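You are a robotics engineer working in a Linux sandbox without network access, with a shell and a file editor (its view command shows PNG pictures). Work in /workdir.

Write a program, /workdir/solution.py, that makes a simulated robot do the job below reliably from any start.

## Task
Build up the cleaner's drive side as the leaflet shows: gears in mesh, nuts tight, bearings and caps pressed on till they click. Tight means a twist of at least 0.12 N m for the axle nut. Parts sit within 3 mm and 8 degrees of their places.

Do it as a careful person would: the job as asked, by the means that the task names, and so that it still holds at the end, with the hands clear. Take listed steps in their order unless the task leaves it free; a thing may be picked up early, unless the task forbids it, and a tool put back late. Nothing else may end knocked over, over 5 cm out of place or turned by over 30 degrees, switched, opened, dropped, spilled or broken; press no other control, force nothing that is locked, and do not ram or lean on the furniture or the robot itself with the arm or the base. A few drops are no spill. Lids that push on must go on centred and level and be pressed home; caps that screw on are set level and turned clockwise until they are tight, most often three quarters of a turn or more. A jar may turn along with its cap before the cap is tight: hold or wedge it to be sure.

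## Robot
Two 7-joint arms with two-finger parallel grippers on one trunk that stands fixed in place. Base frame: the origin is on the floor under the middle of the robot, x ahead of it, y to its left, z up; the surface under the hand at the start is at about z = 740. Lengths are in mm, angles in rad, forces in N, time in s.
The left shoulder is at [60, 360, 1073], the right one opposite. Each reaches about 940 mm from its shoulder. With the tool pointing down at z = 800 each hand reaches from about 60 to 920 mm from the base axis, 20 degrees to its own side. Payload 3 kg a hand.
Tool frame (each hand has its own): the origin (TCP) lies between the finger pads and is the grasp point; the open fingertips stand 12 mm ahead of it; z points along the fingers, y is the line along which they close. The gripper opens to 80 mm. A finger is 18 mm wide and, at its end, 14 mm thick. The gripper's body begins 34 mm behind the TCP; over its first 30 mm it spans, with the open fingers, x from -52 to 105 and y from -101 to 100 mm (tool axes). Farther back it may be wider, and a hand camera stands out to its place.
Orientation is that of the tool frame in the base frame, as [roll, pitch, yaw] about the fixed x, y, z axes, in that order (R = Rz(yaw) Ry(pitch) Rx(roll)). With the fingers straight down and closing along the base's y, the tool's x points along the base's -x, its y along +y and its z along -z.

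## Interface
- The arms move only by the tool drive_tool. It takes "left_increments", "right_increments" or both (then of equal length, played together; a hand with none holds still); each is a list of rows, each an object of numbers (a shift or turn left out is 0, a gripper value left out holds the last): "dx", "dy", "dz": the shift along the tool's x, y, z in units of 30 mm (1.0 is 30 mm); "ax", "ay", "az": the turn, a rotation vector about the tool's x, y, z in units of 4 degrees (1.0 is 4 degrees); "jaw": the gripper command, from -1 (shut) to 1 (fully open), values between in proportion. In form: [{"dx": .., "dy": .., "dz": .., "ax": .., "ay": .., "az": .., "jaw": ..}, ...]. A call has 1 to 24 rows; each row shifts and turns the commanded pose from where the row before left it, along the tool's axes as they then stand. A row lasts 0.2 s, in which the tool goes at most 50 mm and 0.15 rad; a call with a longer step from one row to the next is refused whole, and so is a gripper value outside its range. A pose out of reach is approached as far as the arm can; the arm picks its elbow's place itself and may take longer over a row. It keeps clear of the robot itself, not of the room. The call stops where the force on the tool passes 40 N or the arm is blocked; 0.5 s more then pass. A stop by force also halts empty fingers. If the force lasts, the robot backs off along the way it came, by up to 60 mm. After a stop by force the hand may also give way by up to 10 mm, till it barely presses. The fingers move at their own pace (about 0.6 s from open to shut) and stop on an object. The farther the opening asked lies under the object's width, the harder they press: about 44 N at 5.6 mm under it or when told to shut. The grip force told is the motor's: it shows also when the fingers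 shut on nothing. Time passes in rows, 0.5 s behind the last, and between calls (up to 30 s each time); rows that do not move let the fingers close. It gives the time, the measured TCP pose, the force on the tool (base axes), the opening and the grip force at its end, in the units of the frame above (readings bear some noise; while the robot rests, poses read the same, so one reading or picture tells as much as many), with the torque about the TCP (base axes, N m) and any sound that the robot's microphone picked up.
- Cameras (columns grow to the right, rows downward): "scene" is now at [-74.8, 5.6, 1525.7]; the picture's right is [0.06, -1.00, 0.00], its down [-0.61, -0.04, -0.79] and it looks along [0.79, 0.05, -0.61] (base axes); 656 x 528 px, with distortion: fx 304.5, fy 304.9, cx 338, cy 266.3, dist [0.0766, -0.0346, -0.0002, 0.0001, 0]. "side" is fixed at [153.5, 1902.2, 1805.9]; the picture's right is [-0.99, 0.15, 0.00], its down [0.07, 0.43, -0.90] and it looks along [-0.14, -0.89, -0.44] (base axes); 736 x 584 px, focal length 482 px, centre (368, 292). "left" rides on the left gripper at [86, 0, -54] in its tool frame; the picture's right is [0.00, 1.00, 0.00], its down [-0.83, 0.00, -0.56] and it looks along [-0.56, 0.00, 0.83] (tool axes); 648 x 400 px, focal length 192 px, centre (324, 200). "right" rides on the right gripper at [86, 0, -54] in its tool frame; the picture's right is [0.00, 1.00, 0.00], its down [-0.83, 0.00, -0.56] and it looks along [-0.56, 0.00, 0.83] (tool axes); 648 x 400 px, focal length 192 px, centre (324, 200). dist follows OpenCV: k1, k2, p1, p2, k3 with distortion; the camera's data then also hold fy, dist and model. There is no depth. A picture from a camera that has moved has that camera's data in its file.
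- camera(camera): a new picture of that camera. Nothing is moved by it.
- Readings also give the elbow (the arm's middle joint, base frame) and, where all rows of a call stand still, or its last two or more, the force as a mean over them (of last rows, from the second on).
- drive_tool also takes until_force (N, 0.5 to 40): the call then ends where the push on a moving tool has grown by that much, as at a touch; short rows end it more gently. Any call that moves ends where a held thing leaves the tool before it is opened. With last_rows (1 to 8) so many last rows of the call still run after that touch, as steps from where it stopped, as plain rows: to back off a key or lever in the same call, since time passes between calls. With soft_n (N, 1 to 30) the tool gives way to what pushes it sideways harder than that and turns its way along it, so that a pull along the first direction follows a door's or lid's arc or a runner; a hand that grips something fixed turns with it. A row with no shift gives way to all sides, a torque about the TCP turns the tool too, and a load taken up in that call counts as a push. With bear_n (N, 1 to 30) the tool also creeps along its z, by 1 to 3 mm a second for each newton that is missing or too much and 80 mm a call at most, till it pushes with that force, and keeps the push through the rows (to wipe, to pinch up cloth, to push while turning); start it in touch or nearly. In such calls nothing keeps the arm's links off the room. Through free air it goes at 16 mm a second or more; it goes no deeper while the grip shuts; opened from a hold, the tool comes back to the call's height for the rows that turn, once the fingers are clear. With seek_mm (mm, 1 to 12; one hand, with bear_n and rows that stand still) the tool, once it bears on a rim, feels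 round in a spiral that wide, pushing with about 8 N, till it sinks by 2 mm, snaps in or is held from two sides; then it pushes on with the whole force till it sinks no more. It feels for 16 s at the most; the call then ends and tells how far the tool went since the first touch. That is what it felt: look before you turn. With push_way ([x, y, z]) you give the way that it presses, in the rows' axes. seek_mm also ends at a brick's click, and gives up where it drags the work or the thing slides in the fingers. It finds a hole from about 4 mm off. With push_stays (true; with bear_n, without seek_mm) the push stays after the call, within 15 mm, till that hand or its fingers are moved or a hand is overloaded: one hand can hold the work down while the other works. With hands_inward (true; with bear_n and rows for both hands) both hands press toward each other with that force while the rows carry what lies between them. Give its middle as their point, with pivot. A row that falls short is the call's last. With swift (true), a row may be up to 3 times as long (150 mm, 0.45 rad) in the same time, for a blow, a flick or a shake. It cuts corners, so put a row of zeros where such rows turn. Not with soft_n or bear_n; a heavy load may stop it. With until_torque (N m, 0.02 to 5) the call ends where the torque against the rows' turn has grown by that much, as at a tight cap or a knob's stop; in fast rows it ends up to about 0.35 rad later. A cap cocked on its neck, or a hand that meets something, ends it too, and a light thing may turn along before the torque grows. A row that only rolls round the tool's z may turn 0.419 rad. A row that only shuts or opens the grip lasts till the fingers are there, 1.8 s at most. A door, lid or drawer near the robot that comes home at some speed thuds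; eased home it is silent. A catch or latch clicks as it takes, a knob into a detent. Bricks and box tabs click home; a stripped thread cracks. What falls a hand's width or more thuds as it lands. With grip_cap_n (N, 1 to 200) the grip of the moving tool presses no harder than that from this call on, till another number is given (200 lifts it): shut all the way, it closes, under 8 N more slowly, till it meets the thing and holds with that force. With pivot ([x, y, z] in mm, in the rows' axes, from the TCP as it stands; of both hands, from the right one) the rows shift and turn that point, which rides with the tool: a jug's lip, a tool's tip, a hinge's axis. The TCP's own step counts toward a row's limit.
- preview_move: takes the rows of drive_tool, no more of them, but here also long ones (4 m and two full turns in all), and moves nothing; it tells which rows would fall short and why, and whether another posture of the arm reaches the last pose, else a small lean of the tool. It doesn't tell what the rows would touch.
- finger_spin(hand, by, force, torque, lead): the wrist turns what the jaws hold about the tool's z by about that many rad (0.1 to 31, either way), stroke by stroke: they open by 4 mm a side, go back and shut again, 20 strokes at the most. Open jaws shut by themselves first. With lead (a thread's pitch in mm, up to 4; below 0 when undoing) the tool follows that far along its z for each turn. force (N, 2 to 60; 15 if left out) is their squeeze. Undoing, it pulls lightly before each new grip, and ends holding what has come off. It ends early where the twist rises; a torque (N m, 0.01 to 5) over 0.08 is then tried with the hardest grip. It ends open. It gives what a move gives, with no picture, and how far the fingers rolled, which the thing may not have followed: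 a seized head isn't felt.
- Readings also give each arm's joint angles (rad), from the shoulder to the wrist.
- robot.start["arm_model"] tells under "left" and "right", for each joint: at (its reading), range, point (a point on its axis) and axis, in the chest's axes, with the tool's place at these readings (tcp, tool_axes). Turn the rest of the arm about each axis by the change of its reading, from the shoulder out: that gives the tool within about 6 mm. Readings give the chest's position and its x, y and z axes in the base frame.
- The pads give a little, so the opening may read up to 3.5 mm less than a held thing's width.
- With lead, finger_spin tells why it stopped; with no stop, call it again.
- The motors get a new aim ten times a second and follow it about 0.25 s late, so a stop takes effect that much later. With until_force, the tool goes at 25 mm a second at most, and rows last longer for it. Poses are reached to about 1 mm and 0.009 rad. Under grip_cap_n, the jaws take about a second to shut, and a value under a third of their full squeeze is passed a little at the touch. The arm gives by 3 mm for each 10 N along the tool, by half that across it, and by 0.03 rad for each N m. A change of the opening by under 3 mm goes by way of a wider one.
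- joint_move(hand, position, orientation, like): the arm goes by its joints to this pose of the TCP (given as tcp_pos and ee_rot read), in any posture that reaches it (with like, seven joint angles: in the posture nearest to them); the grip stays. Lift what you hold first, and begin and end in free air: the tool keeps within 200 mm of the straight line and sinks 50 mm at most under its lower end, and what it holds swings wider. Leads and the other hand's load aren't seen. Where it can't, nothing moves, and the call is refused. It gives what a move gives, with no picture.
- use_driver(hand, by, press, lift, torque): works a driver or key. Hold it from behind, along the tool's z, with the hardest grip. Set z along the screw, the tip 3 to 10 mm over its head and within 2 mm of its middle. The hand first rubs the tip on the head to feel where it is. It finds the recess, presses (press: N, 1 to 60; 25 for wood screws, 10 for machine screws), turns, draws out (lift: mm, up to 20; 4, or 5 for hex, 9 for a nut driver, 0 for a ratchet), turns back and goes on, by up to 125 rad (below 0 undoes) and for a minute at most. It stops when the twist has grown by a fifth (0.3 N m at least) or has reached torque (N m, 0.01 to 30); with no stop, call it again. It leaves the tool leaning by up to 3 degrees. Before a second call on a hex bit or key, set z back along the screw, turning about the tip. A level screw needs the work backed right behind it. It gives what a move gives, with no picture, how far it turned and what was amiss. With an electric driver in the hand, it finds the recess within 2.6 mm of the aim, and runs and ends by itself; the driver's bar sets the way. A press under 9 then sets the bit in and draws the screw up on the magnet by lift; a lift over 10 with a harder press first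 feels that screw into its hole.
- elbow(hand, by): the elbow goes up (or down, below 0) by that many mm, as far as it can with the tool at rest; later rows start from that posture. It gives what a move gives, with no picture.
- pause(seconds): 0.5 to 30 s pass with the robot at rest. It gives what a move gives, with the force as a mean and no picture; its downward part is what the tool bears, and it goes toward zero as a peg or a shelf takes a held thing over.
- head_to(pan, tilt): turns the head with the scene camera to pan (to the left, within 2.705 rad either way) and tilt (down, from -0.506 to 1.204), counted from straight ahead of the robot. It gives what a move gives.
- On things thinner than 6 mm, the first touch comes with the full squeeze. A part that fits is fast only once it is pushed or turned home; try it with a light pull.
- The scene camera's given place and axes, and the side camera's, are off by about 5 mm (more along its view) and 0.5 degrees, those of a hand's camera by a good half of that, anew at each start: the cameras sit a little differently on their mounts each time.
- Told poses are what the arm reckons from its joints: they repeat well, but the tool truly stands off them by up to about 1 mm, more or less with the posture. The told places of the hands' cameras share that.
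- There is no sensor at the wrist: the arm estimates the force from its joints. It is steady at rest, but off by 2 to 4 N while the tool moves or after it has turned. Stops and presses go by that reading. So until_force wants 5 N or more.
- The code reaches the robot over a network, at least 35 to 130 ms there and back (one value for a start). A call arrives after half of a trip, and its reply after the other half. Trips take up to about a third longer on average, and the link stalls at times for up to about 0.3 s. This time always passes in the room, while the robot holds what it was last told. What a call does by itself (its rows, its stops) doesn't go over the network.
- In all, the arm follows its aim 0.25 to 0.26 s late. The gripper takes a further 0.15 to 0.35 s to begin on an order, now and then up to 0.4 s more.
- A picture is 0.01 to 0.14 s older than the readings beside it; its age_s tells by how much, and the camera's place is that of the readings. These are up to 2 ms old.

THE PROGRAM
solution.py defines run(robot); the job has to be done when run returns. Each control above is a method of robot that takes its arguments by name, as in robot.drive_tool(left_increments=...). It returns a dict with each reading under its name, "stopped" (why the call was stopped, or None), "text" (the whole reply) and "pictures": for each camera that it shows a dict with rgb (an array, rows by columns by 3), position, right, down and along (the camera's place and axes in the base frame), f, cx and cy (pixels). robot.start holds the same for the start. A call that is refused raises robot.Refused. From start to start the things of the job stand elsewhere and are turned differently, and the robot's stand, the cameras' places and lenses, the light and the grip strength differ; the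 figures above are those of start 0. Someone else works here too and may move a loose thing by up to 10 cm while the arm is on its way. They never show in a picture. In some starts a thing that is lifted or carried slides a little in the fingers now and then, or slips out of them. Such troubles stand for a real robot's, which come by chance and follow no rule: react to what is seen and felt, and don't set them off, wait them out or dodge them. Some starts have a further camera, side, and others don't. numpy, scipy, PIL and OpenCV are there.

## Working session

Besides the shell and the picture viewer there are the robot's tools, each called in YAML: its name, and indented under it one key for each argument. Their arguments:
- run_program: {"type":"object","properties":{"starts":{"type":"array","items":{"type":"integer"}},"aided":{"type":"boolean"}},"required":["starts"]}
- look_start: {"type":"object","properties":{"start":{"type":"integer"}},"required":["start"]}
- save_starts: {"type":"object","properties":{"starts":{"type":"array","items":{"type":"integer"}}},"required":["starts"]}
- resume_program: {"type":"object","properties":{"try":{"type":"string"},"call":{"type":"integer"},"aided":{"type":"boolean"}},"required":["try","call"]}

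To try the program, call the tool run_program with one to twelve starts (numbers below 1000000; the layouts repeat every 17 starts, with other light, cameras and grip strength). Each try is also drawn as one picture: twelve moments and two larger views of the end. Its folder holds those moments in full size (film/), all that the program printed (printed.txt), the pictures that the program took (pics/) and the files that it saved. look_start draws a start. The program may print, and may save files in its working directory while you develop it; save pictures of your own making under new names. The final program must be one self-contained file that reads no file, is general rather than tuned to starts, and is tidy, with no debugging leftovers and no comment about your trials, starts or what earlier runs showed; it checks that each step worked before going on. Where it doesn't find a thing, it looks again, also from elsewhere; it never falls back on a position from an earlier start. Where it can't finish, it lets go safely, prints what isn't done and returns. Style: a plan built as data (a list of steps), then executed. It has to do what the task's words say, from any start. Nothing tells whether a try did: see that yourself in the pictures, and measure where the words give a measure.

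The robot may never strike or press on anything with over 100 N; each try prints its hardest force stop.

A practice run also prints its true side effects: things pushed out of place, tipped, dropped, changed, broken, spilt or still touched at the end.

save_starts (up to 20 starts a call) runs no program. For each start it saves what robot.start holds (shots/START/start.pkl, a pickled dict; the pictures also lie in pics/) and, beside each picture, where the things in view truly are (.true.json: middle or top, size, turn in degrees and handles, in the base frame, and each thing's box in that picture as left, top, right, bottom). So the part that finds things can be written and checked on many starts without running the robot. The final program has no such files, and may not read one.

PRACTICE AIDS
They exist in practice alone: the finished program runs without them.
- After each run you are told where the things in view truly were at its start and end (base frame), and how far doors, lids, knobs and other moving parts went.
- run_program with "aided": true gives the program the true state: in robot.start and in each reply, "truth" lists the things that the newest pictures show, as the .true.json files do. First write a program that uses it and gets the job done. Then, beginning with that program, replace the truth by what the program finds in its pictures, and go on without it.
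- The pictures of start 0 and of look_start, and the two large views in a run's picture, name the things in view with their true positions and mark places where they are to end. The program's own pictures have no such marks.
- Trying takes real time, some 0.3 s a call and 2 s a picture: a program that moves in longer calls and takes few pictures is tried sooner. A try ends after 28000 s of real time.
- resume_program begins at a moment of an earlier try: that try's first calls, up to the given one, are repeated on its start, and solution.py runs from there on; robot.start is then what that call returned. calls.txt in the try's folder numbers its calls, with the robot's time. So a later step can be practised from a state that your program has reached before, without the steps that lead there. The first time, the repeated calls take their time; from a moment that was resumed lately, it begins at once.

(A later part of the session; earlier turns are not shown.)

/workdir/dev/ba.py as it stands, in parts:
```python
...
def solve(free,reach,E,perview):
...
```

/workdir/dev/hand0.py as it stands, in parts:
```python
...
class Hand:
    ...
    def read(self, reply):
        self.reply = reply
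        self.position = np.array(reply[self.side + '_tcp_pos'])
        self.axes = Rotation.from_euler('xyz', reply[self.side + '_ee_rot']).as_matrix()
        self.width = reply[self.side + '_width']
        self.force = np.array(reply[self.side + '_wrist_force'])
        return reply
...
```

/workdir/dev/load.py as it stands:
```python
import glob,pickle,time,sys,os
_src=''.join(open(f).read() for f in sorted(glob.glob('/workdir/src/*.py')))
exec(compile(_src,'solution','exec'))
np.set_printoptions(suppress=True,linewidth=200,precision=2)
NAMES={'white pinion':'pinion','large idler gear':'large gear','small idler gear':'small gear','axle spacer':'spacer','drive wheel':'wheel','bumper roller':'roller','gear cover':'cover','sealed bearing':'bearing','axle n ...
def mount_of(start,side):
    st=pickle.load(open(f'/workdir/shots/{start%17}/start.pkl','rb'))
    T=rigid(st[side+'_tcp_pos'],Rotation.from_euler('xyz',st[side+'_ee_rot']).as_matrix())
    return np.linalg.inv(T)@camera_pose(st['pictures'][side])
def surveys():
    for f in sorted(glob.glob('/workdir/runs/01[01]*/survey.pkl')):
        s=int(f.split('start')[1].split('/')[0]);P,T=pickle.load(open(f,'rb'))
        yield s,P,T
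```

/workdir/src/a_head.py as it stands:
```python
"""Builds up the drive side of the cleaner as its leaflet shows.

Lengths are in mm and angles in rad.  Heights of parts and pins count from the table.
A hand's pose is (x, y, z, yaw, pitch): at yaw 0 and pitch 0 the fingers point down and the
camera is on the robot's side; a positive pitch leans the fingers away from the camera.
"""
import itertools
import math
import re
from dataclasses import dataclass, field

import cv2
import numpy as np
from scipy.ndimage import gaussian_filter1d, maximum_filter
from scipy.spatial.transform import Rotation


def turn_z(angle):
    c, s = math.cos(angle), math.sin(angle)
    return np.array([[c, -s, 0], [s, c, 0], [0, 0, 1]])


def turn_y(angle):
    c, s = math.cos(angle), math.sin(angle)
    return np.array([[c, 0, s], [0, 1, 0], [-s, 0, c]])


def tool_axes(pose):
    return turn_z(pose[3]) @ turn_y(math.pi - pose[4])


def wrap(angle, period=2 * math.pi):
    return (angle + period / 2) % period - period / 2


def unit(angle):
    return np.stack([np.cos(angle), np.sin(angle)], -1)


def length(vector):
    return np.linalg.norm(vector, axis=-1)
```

```bash
cd /workdir; cp -r src src_old; cat > src/b_things.py <<'E'
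# ------------------------------------------------------------------ the things of the job

@dataclass(frozen=True)
class Kind:
    count: int
    radius: float
    height: float
    grip_width: float
    grip_low: float         # height of the fingertips over its foot when it is gripped
    face: float             # height of the face by which it is recognised
    zones: tuple = ()       # (inner radius, outer radius, colour) on that face
    rings: tuple = ()       # (radius, height) of its sharp circular edges
    teeth: int = 0


KINDS = {
    'spacer': Kind(2, 9, 8, 17.5, 1.5, 8, ((6.3, 8.3, 'brass'),), ((8.7, 8), (5.9, 8))),
    'pinion': Kind(1, 17.5, 12, 33, 2, 12, ((6.5, 11, 'white'),), ((11.8, 12), (4.8, 12)), 12),
    'small gear': Kind(1, 22.5, 12, 43.5, 2, 12, ((6, 16, 'green'),), ((16.7, 12), (12.8, 12), (5.4, 12)), 16),
    'large gear': Kind(1, 27.5, 12, 53.5, 2, 12, ((6, 21, 'yellow'),), ((21.7, 12), (17.8, 12), (5.4, 12)), 20),
    'wheel': Kind(2, 46, 43, 38, 35, 33, ((20, 45, 'grey'),),
                  ((45.7, 33), (40, 33), (18.7, 43), (13.6, 43)), 24),
    'bearing': Kind(2, 13, 8, 25.5, 1.5, 8, ((6, 12, 'grey'),), ((12.8, 8), (10.6, 8), (7.1, 8), (5.5, 8))),
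    'nut': Kind(2, 14, 15, 26.5, 3, 15, ((7.5, 12, 'grey'), (4.4, 5.6, 'brass')),
                ((13.3, 15), (5.7, 15), (4.2, 15))),
    'roller': Kind(2, 16.5, 18, 32, 5, 18, ((8, 12, 'white'), (13, 15, 'white')), ((15.8, 18), (4.4, 18))),
    'cover': Kind(1, 54, 22, 9, 10, 8),
    'cap': Kind(4, 8.5, 12, 15.5, 2.5, 12, ((0, 7, 'red'),), ((8, 12),)),
}

# The frame's own axes: u along it, toward the small gear, and v across it.
FRAME_OUTLINE = np.array([(180.6, -29.7), (180.6, 29.7), (125.2, 57.5), (-125.2, 57.5),
                          (-180.6, 29.7), (-180.6, -29.7), (-125.2, -57.5), (125.2, -57.5)])
PLATE_FOOT, PLATE_TOP, RIB_TOP, RIB_INSET = 4, 11, 15, 2.3
AXLES = (90.9, 0), (-90.9, 0)
SMALL_PIN, SHAFT, LARGE_PIN = (40.45, 0), (5, 0), (-35.45, 0)
ROLLER_PINS = (163, 0), (-163, 0)
POSTS = (5, 42), (5, -42)
# What stands on the plate, as cylinders: (place, radius, foot, top).
STUDS = [(place, *step) for places, steps in (
    (AXLES, ((4.9, 11, 64), (3.8, 64, 72))),
    ((SMALL_PIN, LARGE_PIN), ((9, 11, 19), (3.9, 19, 33.5))),
    ((SHAFT,), ((11, 11, 19), (3.7, 19, 33.5))),
    (ROLLER_PINS, ((4, 13, 32), (3, 32, 39))),
    (POSTS, ((7.2, 11, 36), (4, 36, 44.5), (3, 44.5, 51))),
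) for place in places for step in steps]

COVER_OUTLINE = np.array([(32, -26.7), (32, 26.7), (-32, 26.7), (-32, -26.7)])
COVER_EAR, COVER_EAR_RADIUS, COVER_HOLE_RADIUS = 42, 11.5, 4.5
COVER_HANDLE = np.array([(16.5, -4.5), (16.5, 4.5), (-16.5, 4.5), (-16.5, -4.5)])


def outside_by(outline, points):
    """How far the points lie outside a convex outline."""
    along = np.roll(outline, -1, 0) - outline
    normals = along[:, ::-1] * (1, -1) / length(along)[:, None]
    return (points @ normals.T - (outline * normals).sum(1)).max(-1)


def outside_frame(points):
    return outside_by(FRAME_OUTLINE, points)


def outside_cover(points):
    return np.minimum(outside_by(COVER_OUTLINE, points), length(abs(points) - (COVER_EAR, 0)) - COVER_EAR_RADIUS)


E
python - <<'E'
s=open('/workdir/src/a_head.py').read()
s+='''def rigid(position=(0, 0, 0), axes=np.eye(3)):
    matrix = np.eye(4)
    matrix[:3, :3], matrix[:3, 3] = axes, position
    return matrix


def nudge(values):
    """The rigid motion given by a shift and a rotation vector."""
    return rigid(values[:3], Rotation.from_rotvec(values[3:6]).as_matrix())


def standing(xy, z, yaw):
    return rigid((*xy, z), turn_z(yaw))


def yaw_of(placement):
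    return math.atan2(placement[1, 0], placement[0, 0])


def apply(matrix, points):
    return points @ matrix[:3, :3].T + matrix[:3, 3]


def at_height(xy, z):
    return np.concatenate([xy, np.broadcast_to(z, np.shape(xy)[:-1])[..., None]], -1)


def grid(*spans):
    return np.stack(np.meshgrid(*spans, indexing='ij'), -1).astype(float)


def ramp(value, low, high):
    return np.clip((value - low) / (high - low), 0, 1)


'''
open('/workdir/src/a_head.py','w').write(s)
E
cat > src/c_vision.py <<'E'
# ------------------------------------------------------------------ pictures

FIELD = np.array([(470, -590), (1000, 590)])    # the corners of what the arms can reach of the table
FIELD_CORE = grid(np.arange(600, 930, 5), np.arange(-420, 420, 5))


def camera_pose(picture):
    return rigid(picture['position'], np.array([picture[k] for k in ('right', 'down', 'along')]).T)


def sample(image, pixels, mode=cv2.INTER_LINEAR):
    return cv2.remap(image, pixels.astype(np.float32), None, mode)


def colours(tint):
    """For each colour, how surely a tint shows it."""
    red, yellow, light = np.moveaxis(tint, -1, 0)
    grey = ramp(red + yellow, -0.05, -0.2) * ramp(red, -0.42, -0.3) * ramp(yellow, -0.55, -0.42)
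    warm = ramp(red, -0.25, -0.1) * ramp(red, 0.45, 0.3)
    return {
        'wood': ramp(abs(red), 0.16, 0.08) * ramp(abs(yellow - 0.02), 0.18, 0.1),
        'grey': grey,
        'white': grey * ramp(light, -0.3, -0.05),
        'brass': warm * ramp(yellow, 0.0, 0.22),
        'yellow': warm * ramp(yellow, 0.12, 0.3),
        'green': ramp(red, -0.2, -0.35) * ramp(yellow, -0.3, -0.15),
        'red': ramp(red - yellow, 0.2, 0.4) * ramp(red, 0.05, 0.2),
        'blue': ramp(red, -0.2, -0.32) * ramp(yellow, -0.33, -0.45),
    }


class View:
    """A hand camera's picture; its tint is its colour relative to the wood of the table."""

    def __init__(self, picture, told_mount, correction, opening, table):
        self.told = camera_pose(picture)
        self.tool = self.told @ np.linalg.inv(told_mount)
        self.pose = self.told @ nudge(correction)
        self.f, self.centre = picture['f'], np.array([picture['cx'], picture['cy']]) - 0.5
        self.rgb = picture['rgb'].astype(np.float32)
        self.clear = np.ones(self.rgb.shape[:2], np.float32)
        self.hide(grid((-25, 25), (-105, 105), (-60, -32)))
        for side in (-1, 1):
            pad = grid((-11, 11), side * (opening / 2 + np.array([-1, 17])), (-8, 14))
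            root = grid((-13, 13), side * (opening / 2 + np.array([2, 30])), (-36, -24))
            self.hide(np.vstack([pad, root]))
        log = np.log(self.rgb + 8)
        tint = np.dstack([log[..., 0] - log[..., 1], log[..., 1] - log[..., 2], log.mean(2)])
        pixels = self.project(at_height(FIELD_CORE, table))
        seen = sample(tint, pixels)[sample(self.clear, pixels) > 0.99]
        warm = seen[(seen[:, 0] > 0) & (seen[:, 0] < 0.35) & (seen[:, 1] < 0.6) & (seen[:, :2].sum(1) > 0.2)]
        self.tint = tint - np.median(warm if len(warm) else tint.reshape(-1, 3), 0)

    @property
    def eye(self):
        return self.pose[:3, 3]

    def hide(self, tool_points):
        """Marks what lies behind a body in the hand as not to be seen."""
        pixels = self.project(apply(self.tool, tool_points.reshape(-1, 3)))
        cv2.fillConvexPoly(self.clear, cv2.convexHull(pixels.round().astype(np.int32)), 0)

    def project(self, points, pose=None):
        pose = self.pose if pose is None else pose
        local = (points - pose[:3, 3]) @ pose[:3, :3]
        return self.centre + self.f * local[..., :2] / np.maximum(local[..., 2:], 1)


# ------------------------------------------------------------------ fitting shapes to edges

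@dataclass
class Edges:
    points: np.ndarray
    tangents: np.ndarray    # counter-clockwise round the thing, as the camera sees it
    blue: np.ndarray        # which of them have blue on their inside and none on their outside

    def moved(self, matrix):
        return Edges(apply(matrix, self.points), self.tangents @ matrix[:3, :3].T, self.blue)


def make_edges(points, tangents, blue=False):
    points = np.reshape(points, (-1, 3))
    return Edges(points, np.reshape(tangents, (-1, 3)), np.full(len(points), blue))


def join_edges(pieces):
    return Edges(*(np.concatenate([getattr(p, key) for p in pieces]) for key in ('points', 'tangents', 'blue')))


def ring_edges(radius, z, centre=(0, 0), arc=(0, 2 * math.pi)):
    angles = np.linspace(*arc, max(12, round(min(radius, 20) * (arc[1] - arc[0]) / 2)), endpoint=False)
    return make_edges(at_height(centre + radius * unit(angles), z), at_height(unit(angles + math.pi / 2), 0))


def flank_edges(place, radius, foot, top, eye):
    """The two sides of an upright cylinder."""
    toward = eye[:2] - place
    bearing, aside = math.atan2(toward[1], toward[0]), math.acos(radius / max(length(toward), radius))
    rows = [(side, z) for side in (1, -1) for z in np.arange(foot + 2, top - 1, 3)]
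    return make_edges([(*(place + radius * unit(bearing + side * aside)), z) for side, z in rows],
                      [(0, 0, -side) for side, z in rows])


def line_edges(a, b, z, trim, blue=False):
    along = (b - a) / length(b - a)
    steps = np.arange(trim, length(b - a) - trim + 0.1, 3)[:, None]
    return make_edges(at_height(a + steps * along, z), np.tile([*along, 0], (len(steps), 1)), blue)


def sides(outline):
    return zip(outline, np.roll(outline, -1, 0))


def frame_edges(eye, covered=()):
    """The frame's silhouette against the table, and the studs at all places that aren't covered."""
    pieces = []
    for a, b in sides(FRAME_OUTLINE):
        outward = (b - a)[::-1] * (1, -1) / length(b - a)
        slant = (a - eye[:2]) @ outward / eye[2]
        if a[1] == b[1] and slant * (RIB_TOP - PLATE_TOP) > RIB_INSET:
            pieces.append(line_edges(a - RIB_INSET * outward, b - RIB_INSET * outward, RIB_TOP, 9, True))
        else:
            pieces.append(line_edges(a, b, PLATE_TOP if slant > 0 else PLATE_FOOT, 9, True))
    for place, radius, foot, top in STUDS:
        if place not in covered:
            pieces.append(ring_edges(radius, top, place))
            if length(eye[:2] - place) > 0.25 * eye[2]:
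                pieces.append(flank_edges(np.array(place), radius, foot, top, eye))
    return join_edges(pieces)


def part_edges(name):
    kind = KINDS[name]
    pieces = [ring_edges(*ring) for ring in kind.rings]
    if name == 'cover':
        pieces += [line_edges(a, b, kind.face, 2) for a, b in sides(COVER_OUTLINE)]
        pieces += [line_edges(a, b, kind.height, 2) for a, b in sides(COVER_HANDLE)]
        for side, out in ((1, 0), (-1, math.pi)):
            pieces += [ring_edges(COVER_EAR_RADIUS, kind.face, (side * COVER_EAR, 0), (out - 2.2, out + 2.2)),
                       ring_edges(COVER_HOLE_RADIUS, kind.face, (side * COVER_EAR, 0))]
    return join_edges(pieces)


def find_edges(view, pose, edges, reach):
    """Looks across each edge point for the edge: its pixel, its normal, whether seen and found."""
    pixels = view.project(edges.points, pose)
    along = view.project(edges.points + 0.1 * edges.tangents, pose) - pixels
    normals = along[:, ::-1] * (-1, 1) / (length(along)[:, None] + 1e-9)
    steps = np.arange(-reach - 2, reach + 2.01, 0.25)
    lines = pixels[:, None] + steps[:, None] * normals[:, None]
    slope = 4 * gaussian_filter1d(sample(view.rgb, lines, cv2.INTER_CUBIC), 2, axis=1, order=1)
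    strength = np.where(edges.blue[:, None], slope[..., 0] - slope[..., 2], length(slope))
    peaks = (strength > np.roll(strength, 1, 1)) & (strength >= np.roll(strength, -1, 1)) & (abs(steps) <= reach)
    best = np.argmax(peaks * strength * np.exp(-0.5 * (steps / reach) ** 2), 1).clip(1, len(steps) - 2)
    before, peak, after = (strength[np.arange(len(best)), best + i] for i in (-1, 0, 1))
    found = peaks[np.arange(len(best)), best] & (peak > np.where(edges.blue, 7, 4))
    offset = steps[best] + found * 0.125 * (before - after) / np.minimum(before - 2 * peak + after, -1e-6)
    seen = sample(view.clear, lines[:, ::4]).min(1) > 0.99
    return pixels + offset[:, None] * normals, normals, seen, seen & found


def fit(model, spread, reaches):
    """Moves a model onto the edges of the pictures, looking for them ever nearer by.

    model(values) lists (view, camera pose, edges); the values start at zero, and spread is how far
    each may be off.  Returns the values and the share of visible edge points that agree with them.
    """
    spread = np.array(spread, float)
    values = np.zeros(len(spread))
    for reach in reaches:
        marks = [find_edges(*entry, reach) for entry in model(values)]
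        seen, found = (np.concatenate([mark[i] for mark in marks]) for i in (2, 3))

        def misses(trial):
            return np.concatenate([((view.project(edges.points, pose) - mark[0]) * mark[1]).sum(1)
                                   for (view, pose, edges), mark in zip(model(trial), marks)])[found]

        miss = misses(values)
        slopes = np.column_stack([(misses(values + step) - miss) * 1e4 for step in np.diag(spread) * 1e-4])
        change = np.zeros(len(values))
        for _ in range(6):
            weights = 2 / (1 + ((miss + slopes @ change) / (reach / 2.5)) ** 2) ** 2
            change = np.linalg.solve(slopes.T @ (slopes * weights[:, None]) + np.eye(len(values)),
                                     -values / spread - slopes.T @ (weights * miss))
        values = values + change * spread
    return values, np.sum(abs(miss + slopes @ change) < 0.8) / max(seen.sum(), 12)


def fit_shape(view, edges, placement, spread, reaches):
    """Fits a rigid shape; returns its placement and how well it agrees."""
    values, agree = fit(lambda v: [(view, view.pose, edges.moved(placement @ nudge(v)))], spread, reaches)
    return placement @ nudge(values), agree


def eye_in(placement, view):
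    return apply(np.linalg.inv(placement), view.eye)


def fit_camera(views, frame):
    """The camera's offset from its told place and the frame's placement, from views all round."""
    shapes = [frame_edges(eye_in(frame, view)) for view in views]

    def model(values):
        return [(view, view.told @ nudge(values[:6]), shape.moved(frame @ nudge(values[6:])))
                for view, shape in zip(views, shapes)]

    values, agree = fit(model, (3, 3, 4, 0.01, 0.01, 0.01, 8, 8, 0.05, 0.001, 0.001, 0.05), (9, 6, 4, 2.5, 2, 2))
    return values[:6], frame @ nudge(values[6:]), agree


# ------------------------------------------------------------------ finding things on the table

@dataclass(eq=False)
class Part:
    name: str
    xy: np.ndarray
    yaw: float = 0.0
    score: float = 0.0


class TopView:
    """Pictures redrawn as seen from straight above, true to scale at one height."""

    def __init__(self, views, area, z, scale=1):
        self.scale = scale
        self.xy = grid(*(np.arange(low, high, scale) for low, high in np.transpose(area)))
        self.tint = np.zeros((*self.xy.shape[:2], 3), np.float32)
        self.quality = np.zeros(self.xy.shape[:2], np.float32)
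        points = at_height(self.xy, z).astype(np.float32)
        for view in views:
            pixels = view.project(points, view.pose.astype(np.float32))
            steepness = (view.eye[2] - z) / length(points - view.eye.astype(np.float32))
            quality = steepness * (sample(view.clear, pixels) > 0.99)
            better = quality > self.quality
            self.tint[better], self.quality[better] = sample(view.tint, pixels)[better], quality[better]
        self.seen = self.quality > 0.55
        self.colours = colours(self.tint)

    def offsets(self, radius):
        steps = np.arange(-math.ceil(radius / self.scale), math.ceil(radius / self.scale) + 1) * self.scale
        return grid(steps, steps)

    def total(self, image, kernel):
        """The sum of the image under the kernel, set at each place in turn; what is unseen counts 0."""
        return cv2.filter2D((image * self.seen).astype(np.float32), -1, kernel.astype(np.float32),
                            borderType=cv2.BORDER_CONSTANT)

    def share(self, colour, zone):
        return self.total(self.colours[colour], zone / zone.sum())

    def roundness(self, radii):
        """How well the edges round each place run along circles of these radii."""
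        smooth = cv2.GaussianBlur(self.tint, (0, 0), 0.6)
        gradient = np.gradient(smooth, axis=0) + 1j * np.gradient(smooth, axis=1)
        tensor = (gradient ** 2).sum(2) / ((abs(gradient) ** 2).sum(2) + (0.06 * self.scale) ** 2)
        offsets = self.offsets(max(radii) + 2) @ (1, 1j)
        band = sum(ramp(abs(abs(offsets) - r), self.scale, 0) / r for r in radii)
        kernel = band / band.sum() * np.exp(2j * np.angle(offsets))
        return self.total(tensor.real, kernel.real) + self.total(tensor.imag, kernel.imag)


def find_round(top, name):
    kind = KINDS[name]
    distance = length(top.offsets(kind.radius + 10))
    score = top.roundness([r for r, z in kind.rings if z == kind.face]).clip(0)
    for inner, outer, colour in kind.zones:
        score *= ramp(top.share(colour, ramp(distance, inner - 0.5, inner + 0.5) * ramp(distance, outer + 0.5, outer - 0.5)), 0.1, 0.7)
    score *= ramp(top.share('wood', ramp(abs(distance - kind.radius - 3), 1.5, 0.5)), 0.1, 0.45)
    peaks = np.argwhere((score == maximum_filter(score, 15)) & (score > 0.1))
    return [Part(name, top.xy[i, j], 0.0, score[i, j]) for i, j in peaks]


def find_blue(top, name, outside, radius, turns):
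    """The best match for a blue shape on wood; outside(points) is the distance from its outline."""
    best = Part(name, top.xy[0, 0])
    for yaw in np.linspace(0, math.pi, turns, endpoint=False):
        distance = outside(top.offsets(radius + 16) @ turn_z(yaw)[:2, :2])
        score = top.share('blue', distance < 0) * top.share('wood', (distance > 2) & (distance < 14))
        i, j = np.unravel_index(score.argmax(), score.shape)
        if score[i, j] > best.score:
            best = Part(name, top.xy[i, j], yaw, score[i, j])
    return best


E
cat > dev/e2.py <<'E'
exec(open('/workdir/dev/load.py').read())
out={}
for s,P,T in surveys():
    t0=time.time()
    V=[View(p,mount_of(s,p['side']),np.zeros(6),80,740) for p in P]
    sv=[v for v,p in zip(V,P) if p['tag']=='survey']
    f=find_blue(TopView(sv,FIELD,751,4),'frame',outside_frame,185,60)
    tf=[t for t in T if 'frame' in t['name']][0]
    print(s,'truth',tf['centre'][:2],tf['yaw'],'found',f.xy,round(math.degrees(f.yaw)),round(f.score,2),round(time.time()-t0,1))
    for side in('left','right'):
        cv=[v for v,p in zip(V,P) if p['tag']=='cal' and p['side']==side]
        res=[fit_camera(cv,standing(f.xy,740,f.yaw+k*math.pi)) for k in(0,1)]
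        c,F,a=max(res,key=lambda r:r[2]); out[s,side]=c,F
        print('   ',side,[round(r[2],2) for r in res],c[:3],np.degrees(c[3:]),F[:3,3],round(math.degrees(yaw_of(F)),2),round(time.time()-t0,1))
        for v in cv:
            v.pose=v.told@nudge(c);G,a=fit_shape(v,frame_edges(eye_in(F,v)),F,(3,3,.5,.001,.001,.02),(3,2,2));print('        ',(G-F)[:3,3],round(a,2),end='')
        print()
pickle.dump(out,open('dev/cal.pkl','wb'))
E
python dev/e2.py
```

```text
5 truth [856.0, 12.0] 86.0 found [854.  14.] 87 0.9 0.8
    left [np.float64(0.81), np.float64(0.65)] [ 1.64 -0.32 -5.91] [ 0.05 -0.32  0.5 ] [856.48  12.38 740.  ] 86.01 1.2
         [0.06 0.05 0.33] 0.79         [-0.05 -0.14 -0.07] 0.83         [ 0.63  0.12 -0.5 ] 0.82         [ 0.06 -0.07 -0.29] 0.83
    right [np.float64(0.82), np.float64(0.56)] [2.96 2.03 0.42] [-0.06  0.28 -0.16] [856.8   13.15 740.  ] 86.8 1.6
         [-0.01  0.11  0.24] 0.77         [-0.15 -0.14  0.3 ] 0.84         [ 0.41  0.06 -0.43] 0.84         [ 0.1  -0.   -0.23] 0.83
0 truth [783.0, -103.0] -86.0 found [ 782. -106.] 93 0.91 0.9
    left [np.float64(0.51), np.float64(0.75)] [-1.71  1.63 -1.04] [-0.27 -0.24  0.33] [ 783.03 -103.26  740.  ] -86.39 1.2
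         [ 0.14 -0.54  0.37] 0.71         [-0.04  0.06  0.05] 0.77         [ 0.24 -0.01 -0.3 ] 0.77         [-0.03  0.02  0.03] 0.76
    right [np.float64(0.64), np.float64(0.79)] [-1.31  1.2   1.68] [ 0.04 -0.06  0.02] [ 781.26 -102.75  740.  ] -86.61 1.6
         [ 0.04 -0.05  0.14] 0.81         [-0.03  0.3  -0.18] 0.75         [ 0.02 -0.01 -0.07] 0.81         [-0.03  0.17  0.07] 0.77
1 truth [770.0, -35.0] -90.0 found [770. -34.] 90 0.77 0.7
    left [np.float64(0.65), np.float64(0.81)] [ 0.88  2.14 -0.24] [-0.12  0.17 -0.49] [769.62 -34.64 740.  ] -89.91 0.9
         [ 0.02 -0.08 -0.1 ] 0.81         [-0.06  0.23  0.04] 0.78         [ 0.08 -0.06  0.08] 0.86         [-0.13  0.1   0.24] 0.81
    right [np.float64(0.65), np.float64(0.8)] [-3.05  2.15 -8.17] [-0.1   0.36 -0.46] [769.42 -36.05 740.  ] -89.36 1.4
         [ 0.11 -0.16  0.3 ] 0.78         [-0.06  0.28  0.02] 0.8         [ 0.1  -0.03 -0.25] 0.83         [-0.19  0.35  0.16] 0.78
11 truth [735.0, -28.0] 174.0 found [734. -34.] 174 0.88 1.3
    left [np.float64(0.79), np.float64(0.6)] [-2.27 -0.38  3.67] [ 0.02 -0.19 -0.22] [735.23 -28.65 740.  ] 173.83 1.8
         [0.34 0.02 0.45] 0.75         [ 0.09 -0.07 -0.05] 0.8         [-0.07  0.   -0.08] 0.77         [-0.07 -0.03 -0.14] 0.81
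    right [np.float64(0.8), np.float64(0.66)] [-4.17 -0.42 -3.54] [ 0.05 -0.03  0.11] [734.36 -29.54 740.  ] 173.83 2.7
         [0.07 0.15 0.26] 0.79         [-0.26 -0.09  0.04] 0.81         [ 0.24 -0.04  0.15] 0.79         [ 0.06 -0.11 -0.26] 0.82
13 truth [770.0, 15.0] -90.0 found [770.  10.] 90 0.84 1.0
    left [np.float64(0.53), np.float64(0.78)] [-1.44 -0.56 -1.14] [-0.3  -0.6   0.69] [769.77  14.7  740.  ] -90.85 1.3
         [ 0.07 -0.03  0.2 ] 0.81         [-0.03  0.36  0.32] 0.75         [ 0.11  0.02 -0.24] 0.83         [-0.02  0.56 -0.28] 0.78
    right [np.float64(0.54), np.float64(0.79)] [-2.17 -0.03  2.35] [-0.08  0.2  -0.13] [770.88  14.11 740.  ] -89.74 1.8
         [ 0.05 -0.13  0.35] 0.79         [-0.02  0.07  0.05] 0.74         [ 0.17 -0.04 -0.33] 0.84         [-0.    0.03 -0.13] 0.8
16 truth [770.0, 65.0] -90.0 found [770.  66.] 93 0.77 0.8
    left [np.float64(0.59), np.float64(0.78)] [ 1.2   1.42 -0.83] [ 0.11  0.11 -0.29] [769.62  65.79 740.  ] -89.5 1.2
         [-0.03 -0.13  0.04] 0.8         [-0.02  0.43 -0.01] 0.76         [ 0.04 -0.01 -0.09] 0.8         [ 0.02 -0.03  0.25] 0.73
    right [np.float64(0.65), np.float64(0.78)] [-2.73  3.66 -9.21] [-0.09  0.16 -0.31] [771.56  65.9  740.  ] -89.56 1.6
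         [0.17 0.06 0.09] 0.77         [-0.16  0.21  0.06] 0.81         [ 0.17  0.   -0.06] 0.82         [-0.12 -0.15 -0.09] 0.78
3 truth [760.0, -103.0] -92.0 found [ 758. -106.] 87 0.83 0.8
    left [np.float64(0.51), np.float64(0.79)] [-3.19  1.18 -1.22] [-0.11  0.3  -0.78] [ 761.5  -102.43  740.  ] -91.24 1.2
         [ 0.15 -0.3   0.14] 0.79         [-0.1   0.26  0.1 ] 0.78         [ 0.21 -0.07 -0.07] 0.84         [-0.15  0.21  0.19] 0.82
    right [np.float64(0.62), np.float64(0.79)] [ 1.84 -0.04 -7.59] [-0.11  0.04  0.03] [ 761.81 -104.12  740.  ] -92.04 1.9
         [ 0.01 -0.09  0.17] 0.79         [ 0.06  0.46 -0.11] 0.76         [ 0.01 -0.05 -0.12] 0.82         [-0.    0.13 -0.02] 0.8
8 truth [774.0, 55.0] -89.0 found [770.  54.] 93 0.79 0.8
    left [np.float64(0.59), np.float64(0.78)] [ 0.48 -1.01 -2.9 ] [-0.24 -0.61  0.49] [773.98  55.05 740.  ] -89.63 1.1
         [ 0.01 -0.15 -0.06] 0.81         [-0.17  0.17 -0.04] 0.76         [ 0.08  0.12 -0.  ] 0.81         [-0.02  0.05  0.03] 0.75
    right [np.float64(0.61), np.float64(0.8)] [-1.91 -0.06 -0.3 ] [-0.02 -0.14  0.16] [773.09  55.84 740.  ] -88.49 1.5
         [0.2  0.02 0.26] 0.8         [-0.14  0.08 -0.03] 0.81         [ 0.25  0.03 -0.1 ] 0.86         [-0.07 -0.08 -0.28] 0.77
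```

```bash
cd /workdir; sed -i 's/(3, 3, 4, 0.01, 0.01, 0.01, 8, 8, 0.05/(3, 3, 6, 0.01, 0.01, 0.01, 8, 8, 0.05/' src/c_vision.py; cat > dev/e3.py <<'E'
exec(open('/workdir/dev/load.py').read())
from collections import defaultdict
C=pickle.load(open('dev/cal.pkl','rb'));S=defaultdict(list);ims=[]
for s,P,T in surveys():
    t0=time.time();sv=[]
    for side in('left','right'):
        V=[View(p,mount_of(s,side),np.zeros(6),80,740) for p in P if p['side']==side]
        c,F,a=fit_camera(V[2:],C[s,side][1]); print(s,side,c[:3],np.degrees(c[3:]),round(math.degrees(yaw_of(F)),2),round(a,2))
        for v in V[:4]: v.pose=v.told@nudge(c); sv.append(v)
    t0=time.time();tops={};found=[]
    for n,k in KINDS.items():
        if k.face not in tops: tops[k.face]=TopView(sv,FIELD,740+k.face)
        found+=[find_blue(TopView(sv,FIELD,748,2),n,outside_cover,54,24)] if n=='cover' else find_round(tops[k.face],n)
    print(time.time()-t0)
    for q in found:
        dd,nn=min((length(q.xy-t['centre'][:2]),NAMES[t['name']]) for t in T)
        key=(q.name,nn if dd<4 else 'near '+nn if dd<KINDS.get(nn,KINDS['cover']).radius+10 else 'none')
        S[key].append((q.score,dd,s,q.xy))
    t=tops[8];ims.append(np.clip(128+np.dstack([t.tint[...,2]+t.tint[...,0]*.67+t.tint[...,1]*.33,t.tint[...,2]-t.tint[...,0]*.33+t.tint[...,1]*.33,t.tint[...,2]-t.tint[...,0]*.33-t.tint[...,1]*.67])*120,0,255)[::-1,::-1]*t.seen[::-1,::-1,None])
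for k in sorted(S):
    a=np.array([x[0] for x in S[k]]);d=np.array([x[1] for x in S[k]])
    if k[0]==k[1]: print(k,len(a),np.percentile(a,[0,10,50,100]),'err',d.max().round(1),S[k][a.argmin()][2:])
    else: print('    ',k,len(a),a.max().round(2),S[k][a.argmax()][2:])
cv2.imwrite('pics/a.png',np.vstack([np.hstack(ims[i:i+2]) for i in(0,2,4)])[...,::-1])
E
python dev/e3.py
```

```text
5 left [ 0.68 -0.42 -5.95] [ 0.03  0.09 -0.1 ] 86.77 0.81
5 right [3.73 2.13 0.54] [-0.02 -0.05  0.31] 86.23 0.82
5.512925148010254
0 left [-1.55  1.52 -0.98] [-0.29 -0.29  0.33] -86.42 0.77
0 right [-2.02  1.92  1.9 ] [ 0.29  0.23 -0.28] -86.22 0.78
5.342590093612671
1 left [ 1.16  2.36 -0.16] [-0.04  0.12 -0.62] -89.83 0.82
1 right [-2.21  2.61 -8.03] [ 0.08 -0.05  0.16] -90.12 0.77
5.291200399398804
11 left [-1.99 -0.36  3.59] [ 0.02 -0.34  0.01] 173.55 0.81
11 right [-4.19  0.06 -3.44] [ 0.24 -0.09  0.33] 173.59 0.79
5.144543170928955
13 left [-2.28 -0.22 -1.1 ] [-0.19 -0.15 -0.16] -89.88 0.78
13 right [-1.67 -0.02  2.47] [-0.05 -0.03  0.22] -90.16 0.79
5.258403539657593
16 left [ 2.11  2.11 -0.69] [ 0.33 -0.26  0.06] -89.97 0.78
16 right [-2.23  3.51 -9.07] [-0.08 -0.14  0.37] -90.3 0.79
5.297806978225708
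3 left [-2.26  1.03 -1.23] [-0.16 -0.06 -0.38] -91.76 0.8
3 right [ 1.    0.39 -7.49] [ 0.04  0.4  -0.5 ] -91.41 0.78
4.46584939956665
8 left [-0.55 -1.21 -2.98] [-0.3  -0.17 -0.06] -88.92 0.78
8 right [-1.23 -0.17 -0.19] [-0.02 -0.5   0.85] -89.27 0.79
5.261371374130249
('bearing', 'bearing') 16 [0.72 0.74 0.79 0.91] err 3.6 (0, array([847., 124.]))
     ('bearing', 'near cover') 12 0.27 (1, array([646., -79.]))
     ('bearing', 'near nut') 3 0.69 (8, array([ 633., -223.]))
     ('bearing', 'near pinion') 7 0.31 (5, array([ 704., -262.]))
     ('bearing', 'near roller') 14 0.42 (5, array([ 794., -280.]))
     ('bearing', 'near wheel') 25 0.23 (0, array([ 717., -397.]))
     ('bearing', 'none') 113 0.36 (0, array([494.,  99.]))
     ('bearing', 'nut') 13 0.68 (16, array([709., 435.]))
     ('bearing', 'pinion') 7 0.47 (0, array([656., 210.]))
     ('bearing', 'roller') 3 0.33 (16, array([725., 345.]))
     ('bearing', 'spacer') 2 0.26 (3, array([825., 367.]))
('cap', 'cap') 8 [0.76 0.78 0.81 0.87] err 3.6 (16, array([ 831., -308.]))
     ('cap', 'none') 24 0.89 (11, array([702., 386.]))
('cover', 'cover') 8 [0.89 0.89 0.9  0.96] err 3.2 (0, array([ 614., -130.]))
('large gear', 'large gear') 8 [0.21 0.33 0.47 0.5 ] err 3.2 (13, array([610., -66.]))
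     ('large gear', 'near large gear') 10 0.21 (16, array([ 645., -268.]))
('nut', 'nut') 15 [0.12 0.77 0.82 0.88] err 2.2 (11, array([813., 120.]))
     ('pinion', 'bearing') 10 0.78 (8, array([642., 232.]))
     ('pinion', 'near cover') 7 0.29 (1, array([645., -79.]))
     ('pinion', 'near pinion') 12 0.15 (3, array([609., -44.]))
     ('pinion', 'near roller') 2 0.6 (5, array([ 795., -283.]))
     ('pinion', 'near wheel') 54 0.21 (0, array([803., 245.]))
     ('pinion', 'none') 42 0.18 (0, array([ 963., -309.]))
     ('pinion', 'nut') 3 0.5 (11, array([811., 118.]))
('pinion', 'pinion') 8 [0.65 0.66 0.67 0.72] err 2.2 (13, array([880., -83.]))
     ('pinion', 'roller') 14 0.54 (16, array([726., 347.]))
     ('pinion', 'spacer') 2 0.31 (3, array([824., 367.]))
     ('roller', 'bearing') 5 0.56 (0, array([846., 123.]))
     ('roller', 'near bearing') 5 0.38 (8, array([641., 229.]))
     ('roller', 'near cover') 1 0.15 (1, array([642., -80.]))
     ('roller', 'near wheel') 7 0.16 (0, array([804., 242.]))
     ('roller', 'none') 24 0.2 (13, array([ 936., -200.]))
     ('roller', 'nut') 2 0.16 (11, array([810., 120.]))
     ('roller', 'pinion') 8 0.4 (0, array([655., 206.]))
('roller', 'roller') 16 [0.44 0.73 0.9  0.92] err 2.2 (13, array([ 726., -241.]))
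     ('small gear', 'near small gear') 2 0.12 (11, array([818., 238.]))
('small gear', 'small gear') 8 [0.38 0.43 0.47 0.52] err 1.4 (11, array([811., 259.]))
     ('spacer', 'large gear') 1 0.32 (13, array([610., -66.]))
     ('spacer', 'near large gear') 30 0.29 (16, array([ 629., -274.]))
     ('spacer', 'near nut') 13 0.32 (13, array([ 782., -258.]))
     ('spacer', 'near spacer') 1 0.18 (1, array([ 624., -358.]))
     ('spacer', 'none') 413 0.25 (13, array([ 939., -467.]))
     ('spacer', 'nut') 1 0.15 (5, array([ 679., -349.]))
('spacer', 'spacer') 14 [0.25 0.76 0.82 0.93] err 2.8 (16, array([632., -53.]))
     ('wheel', 'near wheel') 9 0.25 (8, array([ 815., -254.]))
     ('wheel', 'none') 24 0.18 (5, array([496., 320.]))
('wheel', 'wheel') 16 [0.72 0.72 0.75 0.81] err 2.8 (1, array([ 782., -343.]))[ WARN:0@48.496] global loadsave.cpp:1063 imwrite_ Unsupported depth image for selected encoder is fallbacked to CV_8U.
```

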